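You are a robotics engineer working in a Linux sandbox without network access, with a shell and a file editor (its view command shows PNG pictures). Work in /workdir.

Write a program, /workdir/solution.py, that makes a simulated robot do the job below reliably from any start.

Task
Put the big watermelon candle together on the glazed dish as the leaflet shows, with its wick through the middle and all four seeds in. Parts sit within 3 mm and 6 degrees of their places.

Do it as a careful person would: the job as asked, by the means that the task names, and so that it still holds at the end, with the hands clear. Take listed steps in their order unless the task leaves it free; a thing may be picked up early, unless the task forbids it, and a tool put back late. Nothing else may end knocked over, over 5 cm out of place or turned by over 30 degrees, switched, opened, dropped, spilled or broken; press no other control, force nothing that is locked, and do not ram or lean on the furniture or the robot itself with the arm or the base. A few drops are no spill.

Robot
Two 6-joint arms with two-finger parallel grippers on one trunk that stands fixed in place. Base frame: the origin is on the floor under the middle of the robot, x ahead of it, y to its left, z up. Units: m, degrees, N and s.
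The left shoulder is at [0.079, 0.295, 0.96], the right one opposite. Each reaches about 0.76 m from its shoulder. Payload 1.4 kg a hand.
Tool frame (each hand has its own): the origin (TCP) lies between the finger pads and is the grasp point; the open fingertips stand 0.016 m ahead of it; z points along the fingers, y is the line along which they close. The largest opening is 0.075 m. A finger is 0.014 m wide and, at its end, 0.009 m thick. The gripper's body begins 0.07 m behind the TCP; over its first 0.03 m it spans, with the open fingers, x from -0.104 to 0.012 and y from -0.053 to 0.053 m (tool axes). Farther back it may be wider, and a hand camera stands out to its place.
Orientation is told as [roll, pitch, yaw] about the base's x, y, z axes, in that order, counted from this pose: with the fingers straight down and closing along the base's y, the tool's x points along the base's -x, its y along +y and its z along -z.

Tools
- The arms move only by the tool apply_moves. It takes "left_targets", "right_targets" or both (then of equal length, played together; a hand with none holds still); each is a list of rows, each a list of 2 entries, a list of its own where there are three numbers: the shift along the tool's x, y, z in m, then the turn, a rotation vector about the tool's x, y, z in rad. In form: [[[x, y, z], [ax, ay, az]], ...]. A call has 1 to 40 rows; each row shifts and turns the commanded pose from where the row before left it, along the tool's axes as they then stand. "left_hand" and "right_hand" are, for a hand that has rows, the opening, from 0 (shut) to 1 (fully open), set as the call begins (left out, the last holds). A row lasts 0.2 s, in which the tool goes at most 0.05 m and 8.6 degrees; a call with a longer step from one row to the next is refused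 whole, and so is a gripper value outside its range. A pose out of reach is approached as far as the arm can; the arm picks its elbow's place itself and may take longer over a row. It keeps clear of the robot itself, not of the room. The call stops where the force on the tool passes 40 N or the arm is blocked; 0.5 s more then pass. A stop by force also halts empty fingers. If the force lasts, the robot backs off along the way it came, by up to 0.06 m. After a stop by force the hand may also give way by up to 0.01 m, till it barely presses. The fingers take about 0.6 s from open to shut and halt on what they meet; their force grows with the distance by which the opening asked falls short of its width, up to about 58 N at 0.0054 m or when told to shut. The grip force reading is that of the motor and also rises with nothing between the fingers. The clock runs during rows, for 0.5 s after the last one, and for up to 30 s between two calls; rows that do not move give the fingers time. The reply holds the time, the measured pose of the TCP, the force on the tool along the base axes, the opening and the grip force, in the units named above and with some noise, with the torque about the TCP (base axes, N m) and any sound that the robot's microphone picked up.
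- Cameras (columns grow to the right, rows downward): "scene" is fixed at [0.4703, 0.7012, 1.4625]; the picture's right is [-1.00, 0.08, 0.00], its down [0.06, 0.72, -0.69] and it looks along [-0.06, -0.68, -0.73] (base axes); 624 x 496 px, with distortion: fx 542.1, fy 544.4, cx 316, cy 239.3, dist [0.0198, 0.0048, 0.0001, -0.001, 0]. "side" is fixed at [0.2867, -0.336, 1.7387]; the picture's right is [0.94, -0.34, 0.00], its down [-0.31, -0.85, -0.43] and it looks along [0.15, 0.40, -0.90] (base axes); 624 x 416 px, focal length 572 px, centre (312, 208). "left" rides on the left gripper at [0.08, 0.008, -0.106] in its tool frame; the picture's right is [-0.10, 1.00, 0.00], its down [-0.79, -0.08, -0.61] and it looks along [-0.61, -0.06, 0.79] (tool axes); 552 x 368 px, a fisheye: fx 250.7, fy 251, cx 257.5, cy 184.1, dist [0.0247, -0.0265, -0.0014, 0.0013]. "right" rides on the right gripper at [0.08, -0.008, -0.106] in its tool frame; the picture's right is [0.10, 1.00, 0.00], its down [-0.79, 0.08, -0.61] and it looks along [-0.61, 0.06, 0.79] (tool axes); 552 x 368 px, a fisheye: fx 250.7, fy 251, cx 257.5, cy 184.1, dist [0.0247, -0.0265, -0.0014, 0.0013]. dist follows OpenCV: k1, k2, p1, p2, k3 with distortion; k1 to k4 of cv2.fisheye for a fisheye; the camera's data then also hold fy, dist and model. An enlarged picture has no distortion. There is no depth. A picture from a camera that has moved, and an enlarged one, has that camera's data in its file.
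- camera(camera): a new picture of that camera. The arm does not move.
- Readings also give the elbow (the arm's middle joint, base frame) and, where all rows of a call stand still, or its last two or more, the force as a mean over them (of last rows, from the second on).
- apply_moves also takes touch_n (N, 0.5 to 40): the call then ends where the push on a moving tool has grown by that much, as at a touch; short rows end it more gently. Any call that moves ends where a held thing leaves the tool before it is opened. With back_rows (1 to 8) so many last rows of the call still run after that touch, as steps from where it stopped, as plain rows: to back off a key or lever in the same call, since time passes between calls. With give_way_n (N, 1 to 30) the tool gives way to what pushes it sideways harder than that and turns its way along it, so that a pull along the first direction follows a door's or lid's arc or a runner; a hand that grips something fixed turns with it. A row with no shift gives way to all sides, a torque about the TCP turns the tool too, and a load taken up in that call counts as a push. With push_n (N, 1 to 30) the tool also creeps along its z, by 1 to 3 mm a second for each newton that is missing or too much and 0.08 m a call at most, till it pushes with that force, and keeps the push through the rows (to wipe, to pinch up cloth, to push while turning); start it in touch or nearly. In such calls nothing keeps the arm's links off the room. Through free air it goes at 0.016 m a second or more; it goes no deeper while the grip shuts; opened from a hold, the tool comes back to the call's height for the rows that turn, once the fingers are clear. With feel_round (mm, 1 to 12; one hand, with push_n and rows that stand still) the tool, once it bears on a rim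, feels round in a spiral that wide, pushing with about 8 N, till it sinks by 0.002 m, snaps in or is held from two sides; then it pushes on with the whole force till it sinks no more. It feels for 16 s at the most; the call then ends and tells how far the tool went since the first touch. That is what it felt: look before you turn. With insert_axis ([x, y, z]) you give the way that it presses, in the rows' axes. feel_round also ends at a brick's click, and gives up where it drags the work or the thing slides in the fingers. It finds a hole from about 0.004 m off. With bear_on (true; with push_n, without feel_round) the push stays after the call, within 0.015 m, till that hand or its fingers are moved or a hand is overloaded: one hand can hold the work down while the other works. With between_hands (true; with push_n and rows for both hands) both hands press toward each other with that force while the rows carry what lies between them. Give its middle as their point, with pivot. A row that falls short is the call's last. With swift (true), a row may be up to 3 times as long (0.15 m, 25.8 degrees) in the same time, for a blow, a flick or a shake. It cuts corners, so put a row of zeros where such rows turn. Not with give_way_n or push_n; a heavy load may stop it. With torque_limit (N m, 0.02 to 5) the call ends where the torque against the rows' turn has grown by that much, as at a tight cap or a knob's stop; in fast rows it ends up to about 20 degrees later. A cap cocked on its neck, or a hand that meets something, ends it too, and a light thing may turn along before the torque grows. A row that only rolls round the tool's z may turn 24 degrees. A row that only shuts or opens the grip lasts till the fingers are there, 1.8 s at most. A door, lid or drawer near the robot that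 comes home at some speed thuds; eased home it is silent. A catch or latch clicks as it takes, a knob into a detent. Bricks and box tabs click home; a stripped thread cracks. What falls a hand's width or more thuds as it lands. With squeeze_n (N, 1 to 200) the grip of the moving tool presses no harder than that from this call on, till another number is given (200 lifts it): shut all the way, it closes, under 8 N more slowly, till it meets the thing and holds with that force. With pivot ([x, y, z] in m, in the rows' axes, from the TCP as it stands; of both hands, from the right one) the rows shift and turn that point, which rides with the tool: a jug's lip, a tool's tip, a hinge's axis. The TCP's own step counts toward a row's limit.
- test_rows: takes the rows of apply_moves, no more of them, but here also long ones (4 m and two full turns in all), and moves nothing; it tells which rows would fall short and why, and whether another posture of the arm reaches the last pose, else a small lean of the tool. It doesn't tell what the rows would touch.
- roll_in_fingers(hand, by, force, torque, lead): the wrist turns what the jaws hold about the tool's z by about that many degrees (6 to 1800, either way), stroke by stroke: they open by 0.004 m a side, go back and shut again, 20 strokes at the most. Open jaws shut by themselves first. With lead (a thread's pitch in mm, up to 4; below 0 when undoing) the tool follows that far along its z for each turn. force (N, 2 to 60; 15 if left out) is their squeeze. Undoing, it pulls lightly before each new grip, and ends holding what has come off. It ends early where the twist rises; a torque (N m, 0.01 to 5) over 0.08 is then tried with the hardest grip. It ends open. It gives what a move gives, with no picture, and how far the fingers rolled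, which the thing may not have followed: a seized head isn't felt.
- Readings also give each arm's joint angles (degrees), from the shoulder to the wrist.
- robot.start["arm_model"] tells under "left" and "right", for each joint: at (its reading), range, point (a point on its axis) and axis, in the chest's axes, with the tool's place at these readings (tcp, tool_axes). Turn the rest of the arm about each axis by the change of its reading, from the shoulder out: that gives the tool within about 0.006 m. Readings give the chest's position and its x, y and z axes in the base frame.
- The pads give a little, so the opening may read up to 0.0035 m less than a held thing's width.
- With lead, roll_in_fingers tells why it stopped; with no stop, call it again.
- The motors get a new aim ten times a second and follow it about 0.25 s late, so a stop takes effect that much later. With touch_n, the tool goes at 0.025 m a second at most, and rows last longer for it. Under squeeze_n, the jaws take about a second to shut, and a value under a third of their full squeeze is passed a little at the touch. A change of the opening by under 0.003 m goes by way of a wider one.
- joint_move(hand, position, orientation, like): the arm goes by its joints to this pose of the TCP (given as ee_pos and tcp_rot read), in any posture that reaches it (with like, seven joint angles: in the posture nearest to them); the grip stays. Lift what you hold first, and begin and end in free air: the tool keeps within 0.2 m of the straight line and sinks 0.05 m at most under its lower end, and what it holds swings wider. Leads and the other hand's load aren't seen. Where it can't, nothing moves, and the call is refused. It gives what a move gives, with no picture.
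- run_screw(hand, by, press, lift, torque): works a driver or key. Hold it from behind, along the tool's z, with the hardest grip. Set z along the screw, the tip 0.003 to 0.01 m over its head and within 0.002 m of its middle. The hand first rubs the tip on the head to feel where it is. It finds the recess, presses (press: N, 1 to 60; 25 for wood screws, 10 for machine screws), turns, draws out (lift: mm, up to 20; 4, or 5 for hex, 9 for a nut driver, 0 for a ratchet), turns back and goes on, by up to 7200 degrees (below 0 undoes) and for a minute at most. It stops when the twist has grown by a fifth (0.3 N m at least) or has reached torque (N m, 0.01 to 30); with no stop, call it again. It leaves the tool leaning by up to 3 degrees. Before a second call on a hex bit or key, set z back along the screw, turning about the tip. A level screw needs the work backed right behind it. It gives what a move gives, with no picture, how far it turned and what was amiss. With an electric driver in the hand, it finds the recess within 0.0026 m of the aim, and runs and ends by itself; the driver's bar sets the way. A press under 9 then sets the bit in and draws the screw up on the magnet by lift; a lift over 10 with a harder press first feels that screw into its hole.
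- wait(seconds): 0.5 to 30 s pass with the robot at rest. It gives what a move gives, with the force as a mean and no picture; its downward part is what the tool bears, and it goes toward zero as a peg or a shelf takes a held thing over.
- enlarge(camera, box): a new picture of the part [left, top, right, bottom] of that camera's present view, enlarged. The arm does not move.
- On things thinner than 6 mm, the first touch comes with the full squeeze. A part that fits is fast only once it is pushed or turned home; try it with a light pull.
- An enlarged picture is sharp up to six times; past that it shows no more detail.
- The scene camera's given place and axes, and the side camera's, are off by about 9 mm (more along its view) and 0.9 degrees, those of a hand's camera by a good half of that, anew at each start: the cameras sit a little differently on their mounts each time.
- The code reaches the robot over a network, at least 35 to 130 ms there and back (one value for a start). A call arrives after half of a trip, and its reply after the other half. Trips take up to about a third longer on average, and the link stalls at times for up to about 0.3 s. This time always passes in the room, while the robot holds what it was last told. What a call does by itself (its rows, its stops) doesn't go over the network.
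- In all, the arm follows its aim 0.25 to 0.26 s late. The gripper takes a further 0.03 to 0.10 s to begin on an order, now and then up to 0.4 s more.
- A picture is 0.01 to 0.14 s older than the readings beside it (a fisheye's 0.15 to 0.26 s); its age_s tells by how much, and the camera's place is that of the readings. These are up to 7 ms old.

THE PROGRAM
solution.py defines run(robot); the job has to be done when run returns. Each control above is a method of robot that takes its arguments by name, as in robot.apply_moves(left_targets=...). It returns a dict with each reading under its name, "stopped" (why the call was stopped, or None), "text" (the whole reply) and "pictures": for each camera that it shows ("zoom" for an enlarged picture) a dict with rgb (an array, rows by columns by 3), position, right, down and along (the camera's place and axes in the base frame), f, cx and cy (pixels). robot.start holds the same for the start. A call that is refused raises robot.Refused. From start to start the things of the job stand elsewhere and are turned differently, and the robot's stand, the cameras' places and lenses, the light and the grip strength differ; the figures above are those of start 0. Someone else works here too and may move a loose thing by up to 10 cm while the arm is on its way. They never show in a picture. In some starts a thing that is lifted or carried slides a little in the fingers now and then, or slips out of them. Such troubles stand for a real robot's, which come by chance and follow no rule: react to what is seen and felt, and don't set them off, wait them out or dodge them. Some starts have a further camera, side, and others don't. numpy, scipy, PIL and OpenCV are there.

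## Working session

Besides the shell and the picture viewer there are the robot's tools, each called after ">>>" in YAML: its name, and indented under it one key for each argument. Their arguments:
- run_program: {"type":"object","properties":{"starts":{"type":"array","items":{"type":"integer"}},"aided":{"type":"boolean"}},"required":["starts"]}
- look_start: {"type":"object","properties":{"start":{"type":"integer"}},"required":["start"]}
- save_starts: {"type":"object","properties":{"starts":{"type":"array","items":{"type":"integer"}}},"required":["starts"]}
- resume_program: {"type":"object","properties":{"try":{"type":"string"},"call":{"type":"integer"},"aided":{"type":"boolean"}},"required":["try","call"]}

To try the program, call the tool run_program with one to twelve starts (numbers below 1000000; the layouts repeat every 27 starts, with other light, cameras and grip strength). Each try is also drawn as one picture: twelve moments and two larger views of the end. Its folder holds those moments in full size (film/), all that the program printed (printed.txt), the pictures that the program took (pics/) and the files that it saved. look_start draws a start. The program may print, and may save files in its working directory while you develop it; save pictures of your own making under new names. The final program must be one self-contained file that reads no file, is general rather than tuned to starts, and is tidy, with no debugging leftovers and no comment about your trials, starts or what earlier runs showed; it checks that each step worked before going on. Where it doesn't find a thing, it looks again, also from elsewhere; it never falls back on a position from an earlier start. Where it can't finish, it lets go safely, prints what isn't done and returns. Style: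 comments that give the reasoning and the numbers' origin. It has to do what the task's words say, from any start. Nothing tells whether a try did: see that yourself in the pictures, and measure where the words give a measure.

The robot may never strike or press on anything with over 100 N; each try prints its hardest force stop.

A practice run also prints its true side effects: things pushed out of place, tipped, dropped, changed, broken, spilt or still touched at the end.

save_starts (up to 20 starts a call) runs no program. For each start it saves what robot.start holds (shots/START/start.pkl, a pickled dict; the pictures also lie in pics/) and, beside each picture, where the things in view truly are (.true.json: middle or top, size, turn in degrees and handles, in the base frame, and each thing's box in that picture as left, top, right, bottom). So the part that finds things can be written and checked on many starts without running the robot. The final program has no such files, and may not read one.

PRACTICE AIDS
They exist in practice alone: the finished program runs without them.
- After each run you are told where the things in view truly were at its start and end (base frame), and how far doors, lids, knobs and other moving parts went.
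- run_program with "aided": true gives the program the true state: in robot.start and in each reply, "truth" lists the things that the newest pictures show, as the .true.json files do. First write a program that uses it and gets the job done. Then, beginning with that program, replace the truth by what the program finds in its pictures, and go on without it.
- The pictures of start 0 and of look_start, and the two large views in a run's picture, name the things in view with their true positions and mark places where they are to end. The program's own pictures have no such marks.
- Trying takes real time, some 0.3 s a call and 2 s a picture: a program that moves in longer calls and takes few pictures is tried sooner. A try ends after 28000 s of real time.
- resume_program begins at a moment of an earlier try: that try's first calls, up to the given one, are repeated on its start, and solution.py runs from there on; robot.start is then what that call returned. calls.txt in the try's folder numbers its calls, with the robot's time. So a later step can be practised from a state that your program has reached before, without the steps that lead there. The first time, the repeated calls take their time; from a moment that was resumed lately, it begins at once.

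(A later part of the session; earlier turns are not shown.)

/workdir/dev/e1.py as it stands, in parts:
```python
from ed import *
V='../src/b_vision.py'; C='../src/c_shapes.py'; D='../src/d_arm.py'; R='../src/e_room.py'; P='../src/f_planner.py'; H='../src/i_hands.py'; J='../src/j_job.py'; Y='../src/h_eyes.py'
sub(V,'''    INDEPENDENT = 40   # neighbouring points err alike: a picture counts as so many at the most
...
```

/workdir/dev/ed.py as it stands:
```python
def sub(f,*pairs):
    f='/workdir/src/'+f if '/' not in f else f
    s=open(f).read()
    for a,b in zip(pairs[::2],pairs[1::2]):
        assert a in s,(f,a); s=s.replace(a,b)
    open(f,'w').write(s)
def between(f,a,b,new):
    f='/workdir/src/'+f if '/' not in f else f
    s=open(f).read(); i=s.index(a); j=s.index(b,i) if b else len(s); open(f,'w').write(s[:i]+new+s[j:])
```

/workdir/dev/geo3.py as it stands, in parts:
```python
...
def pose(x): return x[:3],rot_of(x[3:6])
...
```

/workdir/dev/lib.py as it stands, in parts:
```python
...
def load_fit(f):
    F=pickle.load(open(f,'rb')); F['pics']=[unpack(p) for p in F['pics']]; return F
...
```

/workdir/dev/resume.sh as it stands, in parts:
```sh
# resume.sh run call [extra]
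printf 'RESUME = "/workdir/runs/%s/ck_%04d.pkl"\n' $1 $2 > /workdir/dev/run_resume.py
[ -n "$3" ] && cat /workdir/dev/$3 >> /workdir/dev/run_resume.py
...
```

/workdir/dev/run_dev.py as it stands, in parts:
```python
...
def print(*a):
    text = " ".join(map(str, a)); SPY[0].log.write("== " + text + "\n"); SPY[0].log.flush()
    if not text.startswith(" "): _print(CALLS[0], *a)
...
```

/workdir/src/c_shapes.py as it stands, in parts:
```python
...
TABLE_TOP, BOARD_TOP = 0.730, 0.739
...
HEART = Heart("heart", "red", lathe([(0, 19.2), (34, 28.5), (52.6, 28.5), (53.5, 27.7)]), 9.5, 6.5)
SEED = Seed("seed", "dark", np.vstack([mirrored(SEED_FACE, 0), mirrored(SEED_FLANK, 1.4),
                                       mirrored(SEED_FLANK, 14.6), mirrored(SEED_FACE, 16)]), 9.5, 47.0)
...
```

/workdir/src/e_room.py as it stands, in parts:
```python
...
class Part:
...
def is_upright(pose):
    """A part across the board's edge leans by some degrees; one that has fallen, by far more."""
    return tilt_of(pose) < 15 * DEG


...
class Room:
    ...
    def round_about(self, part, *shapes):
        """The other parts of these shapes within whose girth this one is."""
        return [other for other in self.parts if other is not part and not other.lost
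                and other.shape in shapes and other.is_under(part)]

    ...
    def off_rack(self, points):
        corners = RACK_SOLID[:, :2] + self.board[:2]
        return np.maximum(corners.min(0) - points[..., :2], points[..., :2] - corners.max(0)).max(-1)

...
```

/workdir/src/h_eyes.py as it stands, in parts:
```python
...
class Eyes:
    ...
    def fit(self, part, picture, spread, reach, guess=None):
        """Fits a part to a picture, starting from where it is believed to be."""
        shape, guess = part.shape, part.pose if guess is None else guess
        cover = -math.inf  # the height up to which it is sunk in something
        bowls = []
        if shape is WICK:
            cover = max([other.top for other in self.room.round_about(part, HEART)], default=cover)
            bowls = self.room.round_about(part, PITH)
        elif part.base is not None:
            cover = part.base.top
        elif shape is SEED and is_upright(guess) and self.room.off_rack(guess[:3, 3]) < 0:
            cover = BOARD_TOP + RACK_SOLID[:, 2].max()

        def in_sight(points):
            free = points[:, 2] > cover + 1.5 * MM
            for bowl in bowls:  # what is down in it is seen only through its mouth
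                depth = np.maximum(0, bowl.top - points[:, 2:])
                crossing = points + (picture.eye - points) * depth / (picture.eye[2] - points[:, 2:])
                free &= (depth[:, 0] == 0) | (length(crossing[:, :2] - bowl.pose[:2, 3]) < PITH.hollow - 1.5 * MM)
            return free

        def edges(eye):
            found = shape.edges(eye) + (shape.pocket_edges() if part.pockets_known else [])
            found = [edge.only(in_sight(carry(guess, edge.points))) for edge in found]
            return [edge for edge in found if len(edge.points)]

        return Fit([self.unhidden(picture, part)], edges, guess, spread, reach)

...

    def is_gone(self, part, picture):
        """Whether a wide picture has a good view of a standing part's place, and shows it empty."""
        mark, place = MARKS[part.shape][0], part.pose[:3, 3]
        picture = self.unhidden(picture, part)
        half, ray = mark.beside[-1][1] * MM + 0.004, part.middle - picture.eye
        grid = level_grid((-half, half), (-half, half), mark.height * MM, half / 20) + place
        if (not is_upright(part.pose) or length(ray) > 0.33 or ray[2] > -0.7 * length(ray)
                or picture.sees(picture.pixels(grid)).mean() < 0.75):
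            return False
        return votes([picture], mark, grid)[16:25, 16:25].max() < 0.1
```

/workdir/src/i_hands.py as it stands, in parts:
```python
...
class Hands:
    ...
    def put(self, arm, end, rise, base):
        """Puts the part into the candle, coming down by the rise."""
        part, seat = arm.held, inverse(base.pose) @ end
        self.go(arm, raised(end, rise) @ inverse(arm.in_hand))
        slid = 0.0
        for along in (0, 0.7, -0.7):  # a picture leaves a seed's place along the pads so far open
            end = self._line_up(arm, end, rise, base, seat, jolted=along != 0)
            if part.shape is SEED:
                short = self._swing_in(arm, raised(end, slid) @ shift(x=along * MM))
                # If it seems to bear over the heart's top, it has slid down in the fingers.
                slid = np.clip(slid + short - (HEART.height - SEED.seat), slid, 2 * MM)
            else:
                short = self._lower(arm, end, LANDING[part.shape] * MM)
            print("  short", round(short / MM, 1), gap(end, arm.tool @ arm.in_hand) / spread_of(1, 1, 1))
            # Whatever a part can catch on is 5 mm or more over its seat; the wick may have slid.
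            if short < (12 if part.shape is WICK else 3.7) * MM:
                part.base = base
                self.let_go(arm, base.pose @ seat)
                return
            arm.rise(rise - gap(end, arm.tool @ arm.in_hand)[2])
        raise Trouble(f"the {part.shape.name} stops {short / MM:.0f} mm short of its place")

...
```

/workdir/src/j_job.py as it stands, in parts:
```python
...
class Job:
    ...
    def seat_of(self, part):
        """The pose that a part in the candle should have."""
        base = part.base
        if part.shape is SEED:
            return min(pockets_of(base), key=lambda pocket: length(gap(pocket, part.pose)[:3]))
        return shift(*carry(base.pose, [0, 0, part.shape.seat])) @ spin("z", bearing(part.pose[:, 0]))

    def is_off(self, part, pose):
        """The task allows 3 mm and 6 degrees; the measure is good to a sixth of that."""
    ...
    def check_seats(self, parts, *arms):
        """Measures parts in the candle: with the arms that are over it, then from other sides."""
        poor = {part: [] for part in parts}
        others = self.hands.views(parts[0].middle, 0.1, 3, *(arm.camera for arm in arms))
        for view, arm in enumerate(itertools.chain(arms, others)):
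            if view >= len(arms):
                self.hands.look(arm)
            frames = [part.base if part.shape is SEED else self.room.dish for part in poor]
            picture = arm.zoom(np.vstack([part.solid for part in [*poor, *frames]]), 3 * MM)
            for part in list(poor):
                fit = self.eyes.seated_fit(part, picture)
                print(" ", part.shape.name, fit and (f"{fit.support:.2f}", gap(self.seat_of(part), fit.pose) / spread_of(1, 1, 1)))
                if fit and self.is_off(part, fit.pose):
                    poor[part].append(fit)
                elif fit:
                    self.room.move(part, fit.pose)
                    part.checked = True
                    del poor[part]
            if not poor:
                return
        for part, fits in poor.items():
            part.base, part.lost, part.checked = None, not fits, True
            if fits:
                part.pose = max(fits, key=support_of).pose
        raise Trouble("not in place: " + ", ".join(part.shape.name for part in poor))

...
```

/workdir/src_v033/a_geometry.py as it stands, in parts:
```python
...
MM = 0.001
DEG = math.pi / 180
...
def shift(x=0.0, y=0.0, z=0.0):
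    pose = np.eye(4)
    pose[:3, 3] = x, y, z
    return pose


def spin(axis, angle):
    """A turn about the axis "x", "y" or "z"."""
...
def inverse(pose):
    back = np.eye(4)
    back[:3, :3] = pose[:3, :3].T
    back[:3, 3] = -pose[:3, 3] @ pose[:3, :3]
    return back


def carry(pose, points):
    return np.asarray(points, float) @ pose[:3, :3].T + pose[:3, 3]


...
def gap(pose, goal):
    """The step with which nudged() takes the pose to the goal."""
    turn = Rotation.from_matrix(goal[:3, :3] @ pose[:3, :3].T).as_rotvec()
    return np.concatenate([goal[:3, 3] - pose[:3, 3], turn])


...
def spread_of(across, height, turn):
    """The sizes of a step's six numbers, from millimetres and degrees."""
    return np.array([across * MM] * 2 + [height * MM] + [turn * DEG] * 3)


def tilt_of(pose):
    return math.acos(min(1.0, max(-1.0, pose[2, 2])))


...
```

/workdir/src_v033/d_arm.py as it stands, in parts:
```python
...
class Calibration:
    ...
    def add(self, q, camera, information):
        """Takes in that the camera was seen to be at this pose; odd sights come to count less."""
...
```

```bash
cd /workdir; sed -n 1,235p src/c_shapes.py
```

```text
# ---------------------------------------------------------------------------------------------
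# Shapes. Sizes were measured on enlarged pictures; tables are in millimetres.
# ---------------------------------------------------------------------------------------------

TABLE_TOP, BOARD_TOP = 0.730, 0.739
# The following are counted from the middle of the board's top; the board is square to the robot.
BOARD_HALF = np.array([0.155, 0.350])
DISH_ON_BOARD = np.array([-0.050, 0.0, 0.0])
RACK_SOLID = box((-0.066, -0.034), (-0.307, -0.127), (0.0, 0.005))
RACK_HOLES = box((-0.050,), (-0.150, -0.195, -0.240, -0.285), (0.0,))  # tips toward the robot
TABLE_NEAR, TABLE_RIGHT, TABLE_LEFT = -0.183, -0.610, 0.415  # a wall stands at the right end
LEAFLET_FOOT, LEAFLET_HALF, LEAFLET_SLOPE = 0.195, 0.28, 60 * DEG  # the half includes its play
LEAFLET_LIP = 0.010  # its face would meet the table so far in front of where the wood is seen to end

# One finger's outline as the hand's camera sees it (tool axes, y from the pad outward): down its
# back to the tip, across the tip, and up the front edge of the pad.
FINGER_LINE = np.array([[5.9, 19.9, -40.1], [6.0, 8.2, -12.5], [5.8, 7.6, -9.9], [5.7, 3.0, 15.8],
                        [6.2, 1.9, 16.0], [5.3, 0, 16.1], [-6.2, 0, 15.9], [-29.7, 0, -15.2]]) * MM
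# Cuts through a finger from the tip up: z, its front and back x, and its thickness.
FINGER_CUTS = np.array([[16.1, -6.2, 6.1, 3.0], [-11, -26.5, 6.1, 7.8], [-35, -54, 6.3, 18.4],
                        [-52, -102, 6.4, 26], [-66, -102, 6.5, 32]]) * MM
# What a finger touches things with is bulkier: a stack of blocks, as felt on a table's edge.
# For each, the z of its end, its front x and its thickness.
FINGER_BLOCKS = np.array([[16, -7, 9], [4, -32, 11], [-14, -54, 19], [-35, -62, 26], [-48, -102, 32]]) * MM
FINGER_TIP, TIP_HALF_WIDTH = 16 * MM, 7 * MM
TIPS = (0, 0, FINGER_TIP)
GRIPPER_BODY = box((-0.104, 0.012), (-0.053, 0.053), (-0.100, -0.070))


def lowest_tip(tool):
    return carry(tool, box((-TIP_HALF_WIDTH, TIP_HALF_WIDTH), (0,), (FINGER_TIP,)))[:, 2].min()


def finger_edges(eye):
    """The edges of the fully open fingers."""
    edges = []
    for side in (1, -1):
        line = (FINGER_LINE + [0, MAX_OPENING / 2, 0]) * [1, side, 1]
        inside = np.array([0.006, side * MAX_OPENING / 2, -0.02])
        edges.append(Edge(line[:6], inside - [0, side * 2 * MM, 0], "dark", 0.7 * MM, False))
        edges.append(Edge(line[5:], inside + [0, side * 10 * MM, 0], "dark", 1.5 * MM, False))
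    return edges


def gripper_solids(opening):
    """Convex pieces of the gripper that stand in the camera's view."""
    cuts = [box((front, back), (opening / 2, opening / 2 + thick), (z,))
            for z, front, back, thick in FINGER_CUTS]
    return [GRIPPER_BODY] + [np.vstack(cuts[i:i + 2]) * [1, side, 1]
                             for i in range(len(cuts) - 1) for side in (1, -1)]


def finger_balls():
    """Balls along the ends of a finger's blocks: x, y from the pad, z and the radius.

    On the two blocks that come close to things they are mere points, to keep the corners.
    """
    balls = []
    for (end, front, thickness), radius in zip(FINGER_BLOCKS, np.array([0, 0, 4, 6, 8]) * MM):
        first, last = front + radius, TIP_HALF_WIDTH - radius
        balls += [(x, y, end - radius, radius) for y in (radius, thickness - radius)
                  for x in np.linspace(first, last, 2 + int((last - first) / (7.5 * MM + 2 * radius)))]
    return np.array(balls)


FINGER_BALLS = finger_balls()
# The gripper's body, its camera and the wrist.
HAND_BALLS = np.array([(x, y, -86, 25) for x in (-88, -60, -32, -4) for y in (-38, 0, 38)] + [
    (87, 0, -118, 28), (40, 0, -115, 25), (-44, 0, -130, 48), (-44, 0, -185, 55)]) * MM


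def gripper_balls(opening):
    """The middles and radii of balls that cover the hand."""
    finger = FINGER_BALLS + [0, opening / 2, 0, 0]
    balls = np.vstack([finger, finger * [1, -1, 1, 1], HAND_BALLS])
    return balls[:, :3], balls[:, 3]


def lathe(profile):
    return np.vstack([circle(radius * MM, height * MM) for height, radius in profile])


def ring(radius, height, material, spacing=2.5 * MM):
    return Edge(circle(radius * MM, height * MM), [0, 0, height * MM], material, spacing)


class Shape:
    """A part's form in its own frame, whose origin is the middle of its underside.

    The fingertips reach 'depth' under its top: a little less than it will stand out of the
    candle, so that they stay clear when it goes in. 'seat' is the height of its underside in
    the part that it goes on.
    """

    is_round = True
    lean = 0.0
    fallen = ()               # the attitudes in which it can lie on its side
    notches = range(-20, 21)  # the pitches to its axis at which it can be held, in PITCH_STEPs

    def __init__(self, name, material, solid, depth=0.0, seat=0.0):
        self.name, self.material, self.solid = name, material, solid
        self.depth, self.seat = depth * MM, seat * MM
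        self.height, self.radius = solid[:, 2].max(), length(solid[:, :2]).max()
        self.middle = np.array([0, 0, self.height / 2])

    def edges(self, eye):
        return [outline(self.solid, eye, self.material, self.radius / 14)]

    def grips(self, closing):
        """Where fingers that close along this way across the axis hold it, and how wide it is."""
        return [(np.zeros(3), 2 * self.radius)]

    def lying_tilt(self, pose):
        """The tilt at which it is laid down after it was found fallen at the pose."""
        return tilt_of(pose)

    def looks_alike(self, pose, other):
        """Whether its outline is the same at two poses, up to the cameras' errors."""
        here, there = carry(pose, self.solid), carry(other, self.solid)
        step = there.mean(0) - here.mean(0)
        return length(step) < 5 * MM and length(here[:, None] + step - there).min(1).max() < 0.3 * self.radius


class Shell(Shape):
    """A bowl too wide for the gripper, so it is held by the rim.

    Where the wall slopes inside, the bowl droops till that side lies nearly flat on the pad. So
    the fingers lean as much from the start.
    """

    notches = range(8)  # beyond these, the inner finger's step or its back would meet the rim

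    def __init__(self, name, material, profile, hollow, lean, depth, seat):
        super().__init__(name, material, lathe(profile), depth, seat)
        self.hollow = hollow * MM  # the inner radius where the fingertip bears on the wall
        self.lean = lean * DEG

    def grips(self, closing):
        return [(side * closing * (self.radius + self.hollow) / 2, self.radius - self.hollow)
                for side in (1, -1)]


class Pith(Shell):
    fallen = (spin("y", 72.6 * DEG),)  # on its cone

    def edges(self, eye):
        """Its flank is nearly as grey as the board, so the edges of its rim are used as well."""
        if eye[2] < self.height + 0.01:
            return super().edges(eye)
        near_rim = ring(35.5, 48, "pale")
        near_rim.only(np.sum(near_rim.outward * unit(eye - near_rim.points), 1) > 0.2)
        return super().edges(eye) + [near_rim, ring(30.7, 48, "pale").around_hollow()]


def mirrored(half, height):
    """A closed outline from the corners on its +y side."""
    half = np.array([(x, y, height) for x, y in half])
    return np.vstack([half, half[::-1] * [1, -1, 1]]) * MM


class Heart(Shape):
    POCKET = mirrored([(9.7, 1.6), (19.7, 5.4), (23.8, 5.4), (27.0, 2.2)], 53.5)
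    POCKET_RADIUS = 18.35 * MM
    fallen = (spin("y", 74.7 * DEG),)  # on its cone

    def pocket_edges(self):
        return [Edge(self.POCKET, self.POCKET.mean(0), "lit red", 1.5 * MM).around_hollow()
                .moved(spin("z", k * math.pi / 2)) for k in range(4)]


class Wick(Shape):
    STICK, DISC = 1.25 * MM, 9 * MM  # radii

    def edges(self, eye):
        stick = outline(lathe([(8, 1.25), (68, 1.25)]), eye, "pale", 2 * MM)
        return [ring(8.8, 0.6, "pale", 1.2 * MM), stick.only(stick.points[:, 2] > 0.012)]

    def grips(self, closing):
        return [(np.zeros(3), 2 * self.STICK)]

    def lying_tilt(self, pose):
        return math.pi / 2 + math.asin((self.DISC - self.STICK) / self.height)


class Seed(Shape):
    """A drop-shaped prism; x points to its tip, and it has two parallel flats behind its middle."""

    is_round = False
    FLATS = np.array([-2.8 * MM, 0, 0])
    NARROWEST = 7.5 * MM  # from a long flank across
    # On a long flank, a flat, a bevel, its end or its blunt tip, by the bearings of these faces.
    fallen = tuple(spin("y", 90 * DEG) @ spin("z", -face * DEG) for face in (69.4, 90, 135, 180, 0))

    def edges(self, eye):
        """Seen from its tip, the glossy flanks mirror the ground: only its cap and tip are dark."""
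        view = unit(eye - self.middle)
        pieces = [self.solid]
        if view[0] > 0.2 and 0.36 * view[0] + 0.93 * abs(view[1]) < 0.33:  # along a flank's normal
            pieces = [self.solid[self.solid[:, 2] > 14 * MM], self.solid[self.solid[:, 0] > 6 * MM]]
        return [outline(points, eye, "dark", 0.5 * MM) for points in pieces]

    def grips(self, closing):
        across = self.solid @ closing
        middle = self.FLATS if abs(closing[1]) > 0.95 else closing * (across.max() + across.min()) / 2
        return [(middle, np.ptp(across))]


SEED_FLANK = np.array([(7.0, 0.56), (-1.6, 3.95), (-5.05, 3.95), (-7.3, 1.6)])
SEED_FACE = 0.78 * SEED_FLANK  # inside the chamfer

DISH = Shape("dish", "teal", lathe([(1, 60), (19.5, 78), (21, 75)]))
RIND = Shell("rind", "green", [(0, 28.2), (4, 31.5), (8, 35.4), (13, 38.4), (18, 40.7), (24, 43),
                               (30, 44), (36, 45), (43, 45), (44, 44)], 35.8, 12, 7, 9.5)
PITH = Pith("pith", "pale", [(0, 25.3), (35.7, 36.5), (47, 36.5), (48, 35.7)], 30.4, 0, 8, 7.0)
WICK = Wick("wick", "pale", lathe([(0, 9), (0.6, 9), (68, 1.25)]), 14, 6.0)
HEART = Heart("heart", "red", lathe([(0, 19.2), (34, 28.5), (52.6, 28.5), (53.5, 27.7)]), 9.5, 6.5)
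SEED = Seed("seed", "dark", np.vstack([mirrored(SEED_FACE, 0), mirrored(SEED_FLANK, 1.4),
                                       mirrored(SEED_FLANK, 14.6), mirrored(SEED_FACE, 16)]), 9.5, 47.0)


def leaflet_edges(eye):
    """Where the table's wood ends at the leaflet's foot."""
    return [Edge([[0, -0.15, 0], [0, 0.15, 0]], [-1.0, 0, 0], "wood", 5 * MM, False)]


def board_edges(eye):
    """The landmarks for the calibration: the board's rim and the rack on it."""
    edges = []
    half = BOARD_HALF - 0.5 * MM  # the top edge is eased
    for axis, side in itertools.product((0, 1), (1, -1)):
        ends = np.zeros((2, 3))
        ends[:, axis] = side * half[axis]
        ends[:, 1 - axis] = np.array([1, -1]) * (half[1 - axis] - 0.02)  # short of the corners
        edges.append(Edge(ends, np.zeros(3), "grey", 7 * MM, False))
    return edges + [outline(RACK_SOLID, eye, "wood", 8 * MM)]
```

```bash
cd /workdir; cp -r src src_v038; cat > /tmp/e.py <<'EOF'
import sys; sys.path.insert(0,'/workdir/dev')
from ed import *
sub('h_eyes.py',
'''        elif part.base is not None:
            cover = part.base.top
        elif shape is SEED and is_upright(guess) and self.room.off_rack(guess[:3, 3]) < 0:
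''','''        elif part.base is not None:
            cover = part.base.top
        elif shape is SEED and is_upright(guess) and guess[2, 3] > BOARD_TOP + 0.04:  # stuck in a pocket
            cover = max([other.top for other in self.room.round_about(part, HEART)], default=cover)
        elif shape is SEED and is_upright(guess) and self.room.off_rack(guess[:3, 3]) < 0:
''',
'''    def is_gone(self, part, picture):
''','''    def stuck_fit(self, seed, picture, upright_support):
        """Where a seed that has stuck aslant in its pocket is to be taken, or None if it has not.

        Some leaning pose fits most pictures a little better than the upright one, so only a
        close fit counts. Its foot jams at about 17 degrees, 2 mm over the pocket's floor.
        """
        for lean in (17, -17):
            guess = seed.pose @ shift(z=6.5 * MM) @ spin("y", lean * DEG) @ shift(z=-4.5 * MM)
            fit = self.fit(seed, picture, spread_of(1, 0.6, 2.5), 2 * MM, guess)
            if fit.support > max(0.88, upright_support + 0.15) and tilt_of(fit.pose) > 15 * DEG:
                cap = [0, 0, SEED.height - 4 * MM]
                fit.pose = shift(*carry(fit.pose, cap) - carry(seed.pose, cap)) @ seed.pose
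                return fit
        return None

    def is_gone(self, part, picture):
''')
EOF
python3 /tmp/e.py; sed -n 1,175p src/a_geometry.py
```

```text
import collections
import itertools
import math

import cv2
import numpy as np
from scipy.spatial.transform import Rotation

MM = 0.001
DEG = math.pi / 180
UP = np.array([0.0, 0.0, 1.0])


class Trouble(Exception):
    """A step did not work; the text tells what was seen or felt."""


class NotFound(Trouble):
    """A part has been looked for everywhere."""


# ---------------------------------------------------------------------------------------------
# Poses (4 x 4 matrices)
# ---------------------------------------------------------------------------------------------

def shift(x=0.0, y=0.0, z=0.0):
    pose = np.eye(4)
    pose[:3, 3] = x, y, z
    return pose


def spin(axis, angle):
    """A turn about the axis "x", "y" or "z"."""
    i, j = {"x": (1, 2), "y": (2, 0), "z": (0, 1)}[axis]
    pose = np.eye(4)
    pose[i, i] = pose[j, j] = math.cos(angle)
    pose[j, i], pose[i, j] = math.sin(angle), -math.sin(angle)
    return pose


def offset(step):
    """The pose for six numbers: a shift and a rotation vector."""
    pose = shift(*step[:3])
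    pose[:3, :3] = cv2.Rodrigues(np.array(step[3:6], float))[0]
    return pose


def inverse(pose):
    back = np.eye(4)
    back[:3, :3] = pose[:3, :3].T
    back[:3, 3] = -pose[:3, 3] @ pose[:3, :3]
    return back


def carry(pose, points):
    return np.asarray(points, float) @ pose[:3, :3].T + pose[:3, 3]


def nudged(pose, step):
    """The pose shifted, and turned about its own origin, along the outer axes."""
    moved = offset(step)
    moved[:3, :3] = moved[:3, :3] @ pose[:3, :3]
    moved[:3, 3] += pose[:3, 3]
    return moved


def gap(pose, goal):
    """The step with which nudged() takes the pose to the goal."""
    turn = Rotation.from_matrix(goal[:3, :3] @ pose[:3, :3].T).as_rotvec()
    return np.concatenate([goal[:3, 3] - pose[:3, 3], turn])


def raised(pose, height):
    return shift(z=height) @ pose


def spread_of(across, height, turn):
    """The sizes of a step's six numbers, from millimetres and degrees."""
    return np.array([across * MM] * 2 + [height * MM] + [turn * DEG] * 3)


def tilt_of(pose):
    return math.acos(min(1.0, max(-1.0, pose[2, 2])))


def bearing(vector):
    return math.atan2(vector[1], vector[0])


def wrapped(angle, period=2 * math.pi):
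    return (angle + period / 2) % period - period / 2


def length(vectors):
    return np.linalg.norm(vectors, axis=-1)


def unit(vectors):
    return vectors / (length(vectors)[..., None] + 1e-12)


def circle(radius, height, count=72):
    angle = np.linspace(0, 2 * math.pi, count, endpoint=False)
    return np.stack([radius * np.cos(angle), radius * np.sin(angle), np.full(count, height)], 1)


def box(xs, ys, zs):
    return np.array(list(itertools.product(xs, ys, zs)), float)


# ---------------------------------------------------------------------------------------------
# The arm's links, as robot.start["arm_model"] and the readings give them
# ---------------------------------------------------------------------------------------------

SIDE = {"left": 1.0, "right": -1.0}
SHOULDER_OUT, UPPER_ARM, FOREARM, WRIST = 0.02, 0.264, 0.25224, 0.074
ELBOW_KINK = 13.76 * DEG                        # the elbow's reading when the arm is straight
TCP_FROM_WRIST = np.array([0.044, 0.0, 0.1663])  # in the tool's axes
FINGERS_DOWN = np.diag([-1.0, 1.0, -1.0, 1.0])
# Joints: azimuth, shoulder, elbow, wrist pitch, wrist roll, spin.
JOINT_LOW = np.array([-100, -88, 14, -88, -88, -118]) * DEG
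JOINT_HIGH = np.array([100, 118, 175, 88, 88, 118]) * DEG
SHOULDER = np.eye(6)[1]
MAX_OPENING = 0.075


def arm_root(hand):
    return np.array([0.06, 0.3 * SIDE[hand], 0.96])


def tool_turn(heading, pitch):
    """The fingers close along a level line and point toward the heading by the pitch."""
    return spin("z", heading) @ spin("y", -pitch) @ FINGERS_DOWN


def tool_at(hand, q):
    """The tool's pose for the joint angles q."""
    forearm, wrist = q[1] + q[2] - ELBOW_KINK, q[1] + q[2] + q[3]
    out = (SHOULDER_OUT + UPPER_ARM * math.sin(q[1]) + FOREARM * math.sin(forearm)
           + WRIST * math.sin(wrist))
    up = UPPER_ARM * math.cos(q[1]) + FOREARM * math.cos(forearm) + WRIST * math.cos(wrist)
    pose = (spin("z", q[0]) @ spin("y", wrist - math.pi) @ spin("x", q[4]) @ spin("z", q[5])
            @ FINGERS_DOWN)
    pose[:3, 3] = (arm_root(hand) + [out * math.cos(q[0]), out * math.sin(q[0]), up]
                   + pose[:3, :3] @ TCP_FROM_WRIST)
    return pose


def joints_for(hand, pose):
    """The joint angles (elbow up) for a pose of the tool, or None beyond the arm's length."""
    centre = pose[:3, 3] - pose[:3, :3] @ TCP_FROM_WRIST - arm_root(hand)
    azimuth = bearing(centre)
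    turn = spin("z", -azimuth) @ pose @ FINGERS_DOWN
    wrist = math.atan2(turn[0, 2], turn[2, 2]) + math.pi
    out = math.hypot(centre[0], centre[1]) - SHOULDER_OUT - WRIST * math.sin(wrist)
    up = centre[2] - WRIST * math.cos(wrist)
    cosine = (out ** 2 + up ** 2 - UPPER_ARM ** 2 - FOREARM ** 2) / (2 * UPPER_ARM * FOREARM)
    if abs(cosine) > 1:
        return None
    bend = math.acos(cosine)
    shoulder = math.atan2(out, up) - math.atan2(FOREARM * math.sin(bend),
                                                UPPER_ARM + FOREARM * cosine)
    elbow = bend + ELBOW_KINK
    return np.array([azimuth, shoulder, elbow, wrist - shoulder - elbow,
                     -math.asin(min(1.0, max(-1.0, turn[1, 2]))),
                     math.atan2(turn[1, 0], turn[1, 1])])


def jacobian(pose_of, values, step=1e-5):
    """How pose_of(values) shifts and turns with each of the values."""
    pose = pose_of(values)
    return np.stack([gap(pose, pose_of(values + step * row)) for row in np.eye(len(values))],
                    1) / step
```

```bash
cd /workdir; cat src/d_arm.py
```

```text
# ---------------------------------------------------------------------------------------------
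# An arm: its true pose from its readings, and moves that make up for its joints' friction
# ---------------------------------------------------------------------------------------------

class Calibration:
    """Learns from pictures of the board how an arm's true pose differs from the one read.

    The unknowns are the six joints' zeros, the shoulder's pose, the tool's pose on the wrist,
    and how much each joint sags as it turns. USUAL and SPREAD are their means and standard
    deviations on this kind of robot.
    """

    UNITS = np.array([DEG] * 6 + ([MM] * 3 + [DEG] * 3) * 2 + [0.01] * 6)
    USUAL = UNITS * [0, 0, 0.5, 0, 0, 0, 0, 0, -7.6, 0, -0.95, 0, -1.1, 0, -4.5, 0, -0.15, 0,
                     -0.12, 0, -0.68, -0.77, -1.06, 0]
    SPREAD = UNITS * [1, 1, 1, 2.8, 2.8, 3.2, 18, 18, 6, 0.4, 0.5, 0.2, 0.8, 0.8, 0.6, 0.15, 0.15,
                      0.2, 0.2, 0.3, 0.3, 0.3, 0.3, 0.2]
    USUAL_JOINTS = np.array([0, 0.6, 1.3, 1.0, 0, 0])  # the sag is counted from here
    LEFT_OVER = np.array([0.45 * MM] * 3 + [0.08 * DEG] * 3)  # what the unknowns don't explain

    def __init__(self, hand, mount):
        self.hand, self.mount = hand, mount
        self.sights = []
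        self.errors, self.covariance = self.USUAL, np.diag(self.SPREAD ** 2)
        self.terms = self._terms(self.errors)

    def _terms(self, errors):
        root = shift(*arm_root(self.hand))
        return (errors[:6] - errors[18:] * self.USUAL_JOINTS, 1 + errors[18:],
                root @ offset(errors[6:12]) @ inverse(root), offset(errors[12:18]))

    def tool(self, q, errors=None):
        zeros, gains, shoulder, wrist = self.terms if errors is None else self._terms(errors)
        return shoulder @ tool_at(self.hand, q * gains + zeros) @ wrist

    def joints(self, tool):
        zeros, gains, shoulder, wrist = self.terms
        q = joints_for(self.hand, inverse(shoulder) @ tool @ inverse(wrist))
        return None if q is None else (q - zeros) / gains

    def _linear(self, q):
        """How the camera's pose goes with the unknowns, and its covariance beyond them."""
        slopes = jacobian(lambda errors: self.tool(q, errors) @ self.mount, self.errors)
        lever = np.eye(6)
        lever[:3, 3:] = np.cross(np.eye(3), self.tool(q)[:3, :3] @ self.mount[:3, 3]).T
        return slopes, lever @ np.diag(self.LEFT_OVER ** 2) @ lever.T

    def doubt(self, q):
        """The covariance of the camera's pose at these readings."""
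        slopes, noise = self._linear(q)
        return slopes @ self.covariance @ slopes.T + noise

    def add(self, q, camera, information):
        """Takes in that the camera was seen to be at this pose; odd sights come to count less."""
        self.sights.append((q, camera, information))
        linear = [self._linear(sight[0]) for sight in self.sights]
        for round_no in range(3):
            weight = np.diag(self.SPREAD ** -2)
            pull = weight @ (self.USUAL - self.errors)
            for (q, camera, information), (slopes, noise) in zip(self.sights, linear):
                miss = gap(self.tool(q) @ self.mount, camera)
                trust = information @ np.linalg.inv(np.eye(6) + noise @ information)
                if round_no:
                    trust = trust / (1 + miss @ trust @ miss / 30)
                weight = weight + slopes.T @ trust @ slopes
                pull = pull + slopes.T @ trust @ miss
            self.covariance = np.linalg.inv(weight)
            self.errors = self.errors + self.covariance @ pull
            self.terms = self._terms(self.errors)


def within(across, height, turn, way=UP):
    """A tolerance, as the matrix that measures a miss in it; the height is counted along the way."""
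    slant = np.eye(6)
    slant[:2, 2] = -way[:2] / way[2]
    return slant / spread_of(across, height, turn)[:, None]


class Arm:
    # A joint moves only while its command leads it by so much, upward or downward (friction
    # over stiffness), and then comes to rest with this scatter.
    LEADS = np.array([[0.55, 1.55, 0.9, 1.15, 1.05, 0.85],
                      [-0.55, -2.05, -1.2, -1.3, -1.1, -0.85]]) * DEG
    # The shoulder's grow with its load: by so much for each metre that the hand is past 0.4 m.
    SHOULDER_LEADS = np.array([2.6, -4.3]) * DEG
    SCATTER = np.array([0.1, 0.14, 0.15, 0.18, 0.1, 0.1]) * DEG
    RUN_UP = 0.7 * DEG  # over less than this, a joint either sticks or jumps too far
    BACKLASH = np.array([0.03, 0.0, 0.0, 0.07, 0.06, 0.04]) * DEG  # to either side
    JOINT_SETS = [list(joints) for count in range(1, 7)
                  for joints in itertools.combinations(range(6), count)]

    def __init__(self, robot, hand):
        self.robot, self.hand = robot, hand
        self.aim = self._read_tool(robot.start)  # the commanded pose, from which rows go on
        self.q = self._read_joints(robot.start)  # the motors' angles
        self.links = self.q                      # the same less the backlash
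        self.leads = self.LEADS.copy()
        self.opening = robot.start[hand + "_gripper_width"]
        self.angles = robot.start[hand + "_joint angles"]
        self.lens = robot.start["pictures"][hand]
        self.calibration = Calibration(hand, inverse(self.aim) @ camera_pose(self.lens))
        self.grey = np.full(3, 135.0)  # the board's colour in this camera
        self.held, self.in_hand = None, None  # the part held, and its pose in the tool's frame
        self.empty_below = 0.0                # the opening that tells that the part is gone
        self.mishaps = []                     # where the tool was when steps failed

    def _read_tool(self, reply):
        pose = shift(*reply[self.hand + "_ee_pos"])
        pose[:3, :3] = Rotation.from_euler("xyz", reply[self.hand + "_tcp_rot"], True).as_matrix()
        return pose @ FINGERS_DOWN

    def _read_joints(self, reply):
        """The joints' readings, good to 0.035 degrees, refined by the tool's, good to 0.06 mm."""
        side, read = SIDE[self.hand], np.delete(reply[self.hand + "_joint angles"], 2)  # a dummy
        q = (read - [0, 0, 0, 0, 90, 0]) * [-side, 1, 1, 1, side, side] * DEG
        noise = spread_of(0.06, 0.06, 0.035)
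        slopes = jacobian(lambda q: tool_at(self.hand, q), q) / noise[:, None]
        miss = gap(tool_at(self.hand, q), self._read_tool(reply)) / noise
        return q + np.linalg.solve(slopes.T @ slopes + np.eye(6) / noise[3] ** 2, slopes.T @ miss)

    @property
    def tool(self):
        return self.calibration.tool(self.links)

    @property
    def camera(self):
        return self.tool @ self.calibration.mount

    # Moving

    def _call(self, rows, **options):
        try:
            reply = self.robot.apply_moves(**{self.hand + "_targets": rows}, **options)
        except self.robot.Refused as refusal:
            raise Trouble(f"a move of the {self.hand} arm was refused: {refusal}") from refusal
        self._take(reply)

    def _take(self, reply):
        self.angles = reply[self.hand + "_joint angles"]
        self.q = self._read_joints(reply)
        self.links = np.clip(self.links, self.q - self.BACKLASH, self.q + self.BACKLASH)
        self.opening = reply[self.hand + "_gripper_width"]
        stopped = reply["stopped"] or "out of reach" in reply["text"] and "out of reach"
        if stopped:
            self.aim = self._read_tool(reply)  # after a stop, rows go on from near the tool
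        if self.held and (self.opening < self.empty_below or "left the tool" in reply["text"]):
            part = self.drop()
            raise Trouble(f"the {part.shape.name} slipped out of the fingers")
        if stopped:
            raise Trouble(f"the {self.hand} arm was stopped: {stopped}")

    def drop(self):
        """Notes that the part has left the fingers and is somewhere below."""
        part, self.held = self.held, None
        part.pose, part.lost = self.tool @ self.in_hand, True
        return part

    def _command(self, commands):
        """Sends joint commands as rows, within the limits of a row and of a call."""
        poses = [self.aim]
        for q in commands:
            last, pose = poses[-1], tool_at(self.hand, q)
            step = gap(last, pose)
            count = 1 + int(max(length(step[:3]) / 0.048, length(step[3:]) / (8.3 * DEG)))
            poses += [nudged(last, step * k / count) for k in range(1, count + 1)]
        for first in range(1, len(poses), 40):
            rows = []
            for pose in poses[first:first + 40]:
                # Rounded here as the robot would, so that both keep the same aim.
                step = np.round(gap(np.eye(4), inverse(self.aim) @ pose), 4)
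                self.aim = self.aim @ offset(step)
                rows.append([step[:3].tolist(), step[3:].tolist()])
            self._call(rows)

    def _lead(self, q, way):
        """How far the command has to be ahead at q for the joints to turn that way, or to rest."""
        leads = self.leads.copy()
        hand = carry(tool_at(self.hand, q), [-0.03, 0, -0.12]) - arm_root(self.hand)
        leads[:, 1] += self.SHOULDER_LEADS * (length(hand[:2]) - 0.4)
        return leads.mean(0) + way * (leads[0] - leads[1]) / 2

    def _leg(self, start, end, shares):
        """Commands from start to end that lead every joint the way that it turns."""
        way = np.sign(end - start) * (np.abs(end - start) > 1e-5)
        return [q + self._lead(q, way) for q in start + np.outer([0, *shares, 1], end - start)]

    def _land(self, commands, start, end, learning):
        """Lets the arm catch up and takes the lead off. The miss tells what the leads now are."""
        self._command(commands + [commands[-1], end + self._lead(end, 0)])
        for joint in np.flatnonzero(np.abs(end - start) > 0.9 * self.RUN_UP):
            miss = np.clip(end[joint] - self.q[joint], -0.6 * DEG, 0.6 * DEG)
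            shares = np.roll([1, 0.4], int(end[joint] < start[joint]))  # less for the other way
            self.leads[:, joint] += learning[joint] * miss * shares
        self.leads = np.clip(self.leads, self.LEADS - 1 * DEG, self.LEADS + 1 * DEG)

    def take_aim(self):
        """Sets the command anew, as the aim kept here drifts from the robot's over many rows."""
        pose = tool_at(self.hand, self.q)
        angles = Rotation.from_matrix((pose @ FINGERS_DOWN)[:3, :3]).as_euler("xyz", True)
        order = {"ee_pos": pose[:3, 3].round(4).tolist(), "tcp_rot": angles.round(1).tolist()}
        try:
            reply = self.robot.joint_move(hand=self.hand, position=order["ee_pos"],
                                          orientation=order["tcp_rot"], like=self.angles)
        except self.robot.Refused:
            return
        self.aim = self._read_tool({f"{self.hand}_{name}": value for name, value in order.items()})
        self._take(reply)

    def glide(self, end):
        """A move by the joints at some 0.13 m or 28 degrees a second, eased at both ends."""
        start = self.q
        step = gap(tool_at(self.hand, start), tool_at(self.hand, end))
        count = 3 + int(max(length(step[:3]) / 0.026, np.abs(end - start).max() / (5.5 * DEG),
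                            length(step[3:]) / (5.5 * DEG)))
        speeds = np.minimum(1.0, np.minimum(0.4 * np.arange(1, count + 1),
                                            0.15 * 2.5 ** np.arange(count)[::-1]))
        self._land(self._leg(start, end, np.cumsum(speeds) / speeds.sum()), start, end, np.full(6, 0.15))
        if self.miss(self.calibration.tool(end), TIPS, within(25, 25, 5)) > 1:  # ten times the usual
            raise Trouble(f"the {self.hand} arm does not follow its command")

    def joints(self, goal):
        q = self.calibration.joints(goal)
        if q is None or (q < JOINT_LOW).any() or (q > JOINT_HIGH).any():
            raise Trouble(f"the {self.hand} arm does not reach")
        return q

    def miss(self, goal, point, tolerance):
        """How far a point of the tool, and its turn, are off the goal, in tolerances."""
        return length(tolerance @ gap(self.tool @ shift(*point), goal @ shift(*point)))

    def step(self, goal, point, tolerance, free=True):
        """A short, straight move with the joints that promise the least miss.

        Each joint that moves adds its scatter, so those with little to mend are left at rest.
        In free air, a joint with only a little to do first goes back for a run-up.
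        """
        wanted = self.joints(goal) - self.links
        slopes = jacobian(lambda q: self.calibration.tool(q) @ shift(*point), self.links + wanted)
        lifts, slopes = slopes[2], tolerance @ slopes
        scatter = (self.SCATTER * length(slopes.T)) ** 2
        best, turns = math.inf, None
        for joints in self.JOINT_SETS:
            these = np.linalg.lstsq(slopes[:, joints], slopes @ wanted, rcond=None)[0]
            left = np.sum((slopes[:, joints] @ these - slopes @ wanted) ** 2) + scatter[joints].sum()
            if left < best:
                best, turns = left, np.zeros(6)
                turns[joints] = these
        short = (turns != 0) & (np.abs(turns) < self.RUN_UP) & free
        # A run-up that changes the height starts from above.
        way = np.where(short & (np.abs(lifts) > 0.12), -np.sign(lifts), np.sign(turns))
        end = np.where(turns != 0, self.links + turns + way * self.BACKLASH, self.q)
        start = np.where(short, end - way * self.RUN_UP, self.q)
        commands = self._leg(self.q, start, [1]) if short.any() else []
        if short.any():
            self.links = np.where(short, start, self.links)
        # Joints land best when they slow down to under a degree a second.
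        left, farthest = [0.0], max(np.abs(end - start).max(), 1e-6)
        while left[0] < farthest:
            left.insert(0, left[0] + np.clip(0.35 * left[0], 0.16 * DEG, 1.5 * DEG))
        commands += self._leg(start, end, 1 - np.array(left[1:]) / farthest)
        # On the way down among things, the shoulder's miss may come from a touch.
        self._land(commands, start, end, 0.35 * np.array([1, free or turns[1] < 0, 1, 1, 1, 1]))

    def settle(self, goal, point, tolerance, tries=7):
        """Steps toward the goal till the miss is within the tolerance, eased with each try."""
        leads, borne = self.leads.copy(), 0
        for done in range(tries):
            if self.miss(goal, point, tolerance) < 1 + 0.7 * done / tries:
                return
            before = self.tool[2, 3]
            self.step(goal, point, tolerance)
            borne += self.tool[2, 3] + 1 * MM > before > goal[2, 3] + 4 * MM
            if borne == 2:
                break
        self.leads = leads  # if something is in the way, the misses tell nothing of the leads
        if borne == 2 or self.miss(goal, point, tolerance) > 2.5:
            raise Trouble(f"the {self.hand} arm does not come to its aim")

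    def rise(self, height):
        """Straight up from among things, so without run-ups."""
        self.step(raised(self.tool, height), TIPS, within(0.7, 4, 2), free=False)

    def sink(self, angle):
        """Turns the shoulder alone. Where the hand is borne, a degree presses with some 3 N."""
        start, end = self.q, self.q + angle * SHOULDER
        shares = np.linspace(0, 1, 2 + int(angle / (0.16 * DEG)))[1:-1]
        self._land(self._leg(start, end, shares), start, end, np.zeros(6))

    def sink_till_borne(self, angle, times):
        for _ in range(times):
            shoulder = self.q[1]
            self.sink(angle)
            if self.q[1] - shoulder < 0.36 * angle:
                return

    def open_to(self, width, squeeze=200.0):
        still = [[0.0] * 3, [0.0] * 3]
        self._call([still] * 3, squeeze_n=squeeze,
                   **{self.hand + "_hand": min(1.0, width / MAX_OPENING)})

    # Seeing

    def _picture(self, data, masked=True):
        solids = gripper_solids(self.opening) if masked else []
        return Picture(data, self.camera, self.grey).without(
            [carry(self.tool, solid) for solid in solids], 0.6 * MM)

    def look(self):
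        return self._picture(self.robot.camera(camera=self.hand)["pictures"][self.hand])

    def zoom(self, points, margin, masked=True):
        """An enlarged picture of a square of the view that takes in the points."""
        view = Picture(self.lens, self.camera, self.grey)
        pixels = np.clip(view.pixels(points), 0, view.size)
        low, high = pixels.min(0), pixels.max(0)
        side = (high - low).max() + 2 * margin * view.scale_at(np.mean(points, 0))
        side = int(np.clip(side, 92, 360))  # at 92 pixels it is enlarged the full six times
        corner = np.clip((low + high - side) / 2, 0, view.size - side).astype(int)
        reply = self.robot.enlarge(camera=self.hand, box=corner.tolist() + (corner + side).tolist())
        return self._picture(reply["pictures"]["zoom"], masked)
```

```bash
cd /workdir; cat > /tmp/e.py <<'EOF'
import sys; sys.path.insert(0,'/workdir/dev')
from ed import *
between('h_eyes.py','    def stuck_fit(','    def is_gone(','''    def stuck_fit(self, seed, picture, upright):
        """Where to take a seed that has stuck aslant in its pocket, or None if it has not.

        Its foot jams at about 17 degrees, 2 mm over the pocket's floor. Some leaning pose fits
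        most pictures a little better than the upright one, so only a close fit counts.
        """
        enough = max(0.88, upright.support + 0.15 if upright else 0)
        for lean in (17, -17):
            guess = seed.pose @ shift(z=6.5 * MM) @ spin("y", lean * DEG) @ shift(z=-4.5 * MM)
            fit = self.fit(seed, picture, spread_of(1, 0.6, 2.5), 2 * MM, guess)
            if fit.support > enough and fit.seen >= 20 and tilt_of(fit.pose) > 15 * DEG:
                cap = [0, 0, SEED.height - 4 * MM]
                fit.pose = shift(*carry(fit.pose, cap) - carry(seed.pose, cap)) @ seed.pose
                return fit
        return None

''')
sub('j_job.py',
'''        poor = {part: [] for part in parts}
''','''        poor, stuck = {part: [] for part in parts}, set()
''',
'''                print(" ", part.shape.name, fit and (f"{fit.support:.2f}", gap(self.seat_of(part), fit.pose) / spread_of(1, 1, 1)))
                if fit and self.is_off(part, fit.pose):
                    poor[part].append(fit)
                elif fit:
''','''                aslant = part.shape is SEED and self.eyes.stuck_fit(part, picture, fit)
                if aslant:
                    stuck.add(part)
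                if aslant or fit and self.is_off(part, fit.pose):
                    poor[part].append(aslant or fit)
                elif fit and (part not in stuck or fit.support > 0.85):
''')
sub('i_hands.py','''            print("  short", round(short / MM, 1), gap(end, arm.tool @ arm.in_hand) / spread_of(1, 1, 1))
''','')
EOF
python3 /tmp/e.py; cat dev/lib.py | head -30
cat > dev/st2.py <<'EOF'
from lib import *
half=int(sys.argv[1])
fs=sorted(glob.glob('/workdir/runs/03[1-4]*/fit_*seed_seated_fit.pkl'))+sorted(glob.glob('/workdir/runs/028*/fit_*seed_seated_fit.pkl'))
n=0
for f in fs[half::2]:
    F=load_fit(f); g=F['guess']; pic=F['pics'][0]
    room=Room(np.array([9,9,BOARD_TOP])); heart=Part(HEART,shift(9,9,g[2,3]-SEED.seat)); seed=Part(SEED,g); seed.base=heart; E=Eyes(room)
    flat=E.fit(seed,pic,F['spread'],4*MM); n+=1
    ok=flat if flat.support>.65 and flat.seen>=8 else None
    s=E.stuck_fit(seed,pic,ok)
    if s: print(f[14:],round(flat.support,2),round(s.support,2),s.seen,np.round(carry(inverse(g),s.pose[:3,3])/MM,1))
print(n)
EOF
cd dev; export OMP_NUM_THREADS=1; (timeout 500 python3 st2.py 0 > /tmp/s0.txt 2>&1 &) ; timeout 500 python3 st2.py 1; sleep 3; cat /tmp/s0.txt
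```

```text
import glob,pickle,sys
for f in sorted(glob.glob('/workdir/src/[a-y]_*.py')): exec(compile(open(f).read(),f,'exec'))
from plot import grid,panel
from truth import truth
np.set_printoptions(precision=2,suppress=True,linewidth=200)
U6=np.array([MM]*3+[DEG]*3)
def show(pic,items=(),k=1.0,text='',gain=110,mask=True):
    im=np.clip(pic.colours[...,::-1]*gain,0,255).astype(np.uint8).copy()
    if mask: im[(cv2.dilate(pic.hidden,np.ones((3,3)))>0)&(pic.hidden==0)]=(0,255,255)
    im=cv2.resize(im,None,fx=k,fy=k,interpolation=cv2.INTER_CUBIC if k>1 else cv2.INTER_AREA)
    for edges,pose in items:
        for e in edges(carry(inverse(pose),pic.eye)):
            uv=pic.pixels(carry(pose,e.points))
            if len(uv):
                for u in uv[pic.sees(uv)]*k: im[max(0,int(u[1]-.5)):int(u[1]+1.5),max(0,int(u[0]-.5)):int(u[0]+1.5)]=(255,0,255)
    cv2.putText(im,text,(4,14),0,.45,(255,255,255),1); return im
def unpack(d):
    p=Picture.__new__(Picture); p.__dict__.update(d); p.colours=cv2.imdecode(d['colours'],-1).astype(np.float32)/100; p.hidden=cv2.imdecode(d['hidden'],-1); g=p.colours[...,1]; p.burnt=cv2.imdecode(d['burnt'],-1) if 'burnt' in d else (g>.96*g.max()).astype(np.uint8); return p
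def pack(p): return dict(p.__dict__, colours=cv2.imencode(".png", np.clip(p.colours * 100 + .5, 0, 255).astype(np.uint8))[1], hidden=cv2.imencode(".png", p.hidden)[1], burnt=cv2.imencode(".png", p.burnt)[1])
SH={'rind':RIND,'pith':PITH,'heart':HEART,'wick':WICK,'seed':SEED,'dish':DISH}
def load_survey(f):
    S=pickle.load(open(f,'rb')); T=list({(t['name'],tuple(t['centre'])):t for t in S['truth']}.values())
    d=S['board']+DISH_ON_BOARD-[t['centre'] for t in T if 'dish' in t['name']][0]; d[2]=0
    return [unpack(p) for p in S['pics']],Room(S['board']),T,d
def load_fit(f):
    F=pickle.load(open(f,'rb')); F['pics']=[unpack(p) for p in F['pics']]; return F
def load_ck(f):
    class U(pickle.Unpickler):
        def persistent_load(s,k): return None if k=='robot' else globals()[k]
    return U(open(f,'rb')).load()
034_start28/fit_0283_1544_seed_seated_fit.pkl 0.72 0.91 81 [-2.   0.6  1.4]
034_start28/fit_0291_1554_seed_seated_fit.pkl 0.46 0.96 74 [-1.9  0.7  1.7]
034_start29/fit_0376_0810_seed_seated_fit.pkl 0.79 0.95 60 [0.2 1.3 1.1]
231
034_start28/fit_0286_1549_seed_seated_fit.pkl 0.63 1.0 76 [-1.9  0.5  1.7]
231
```

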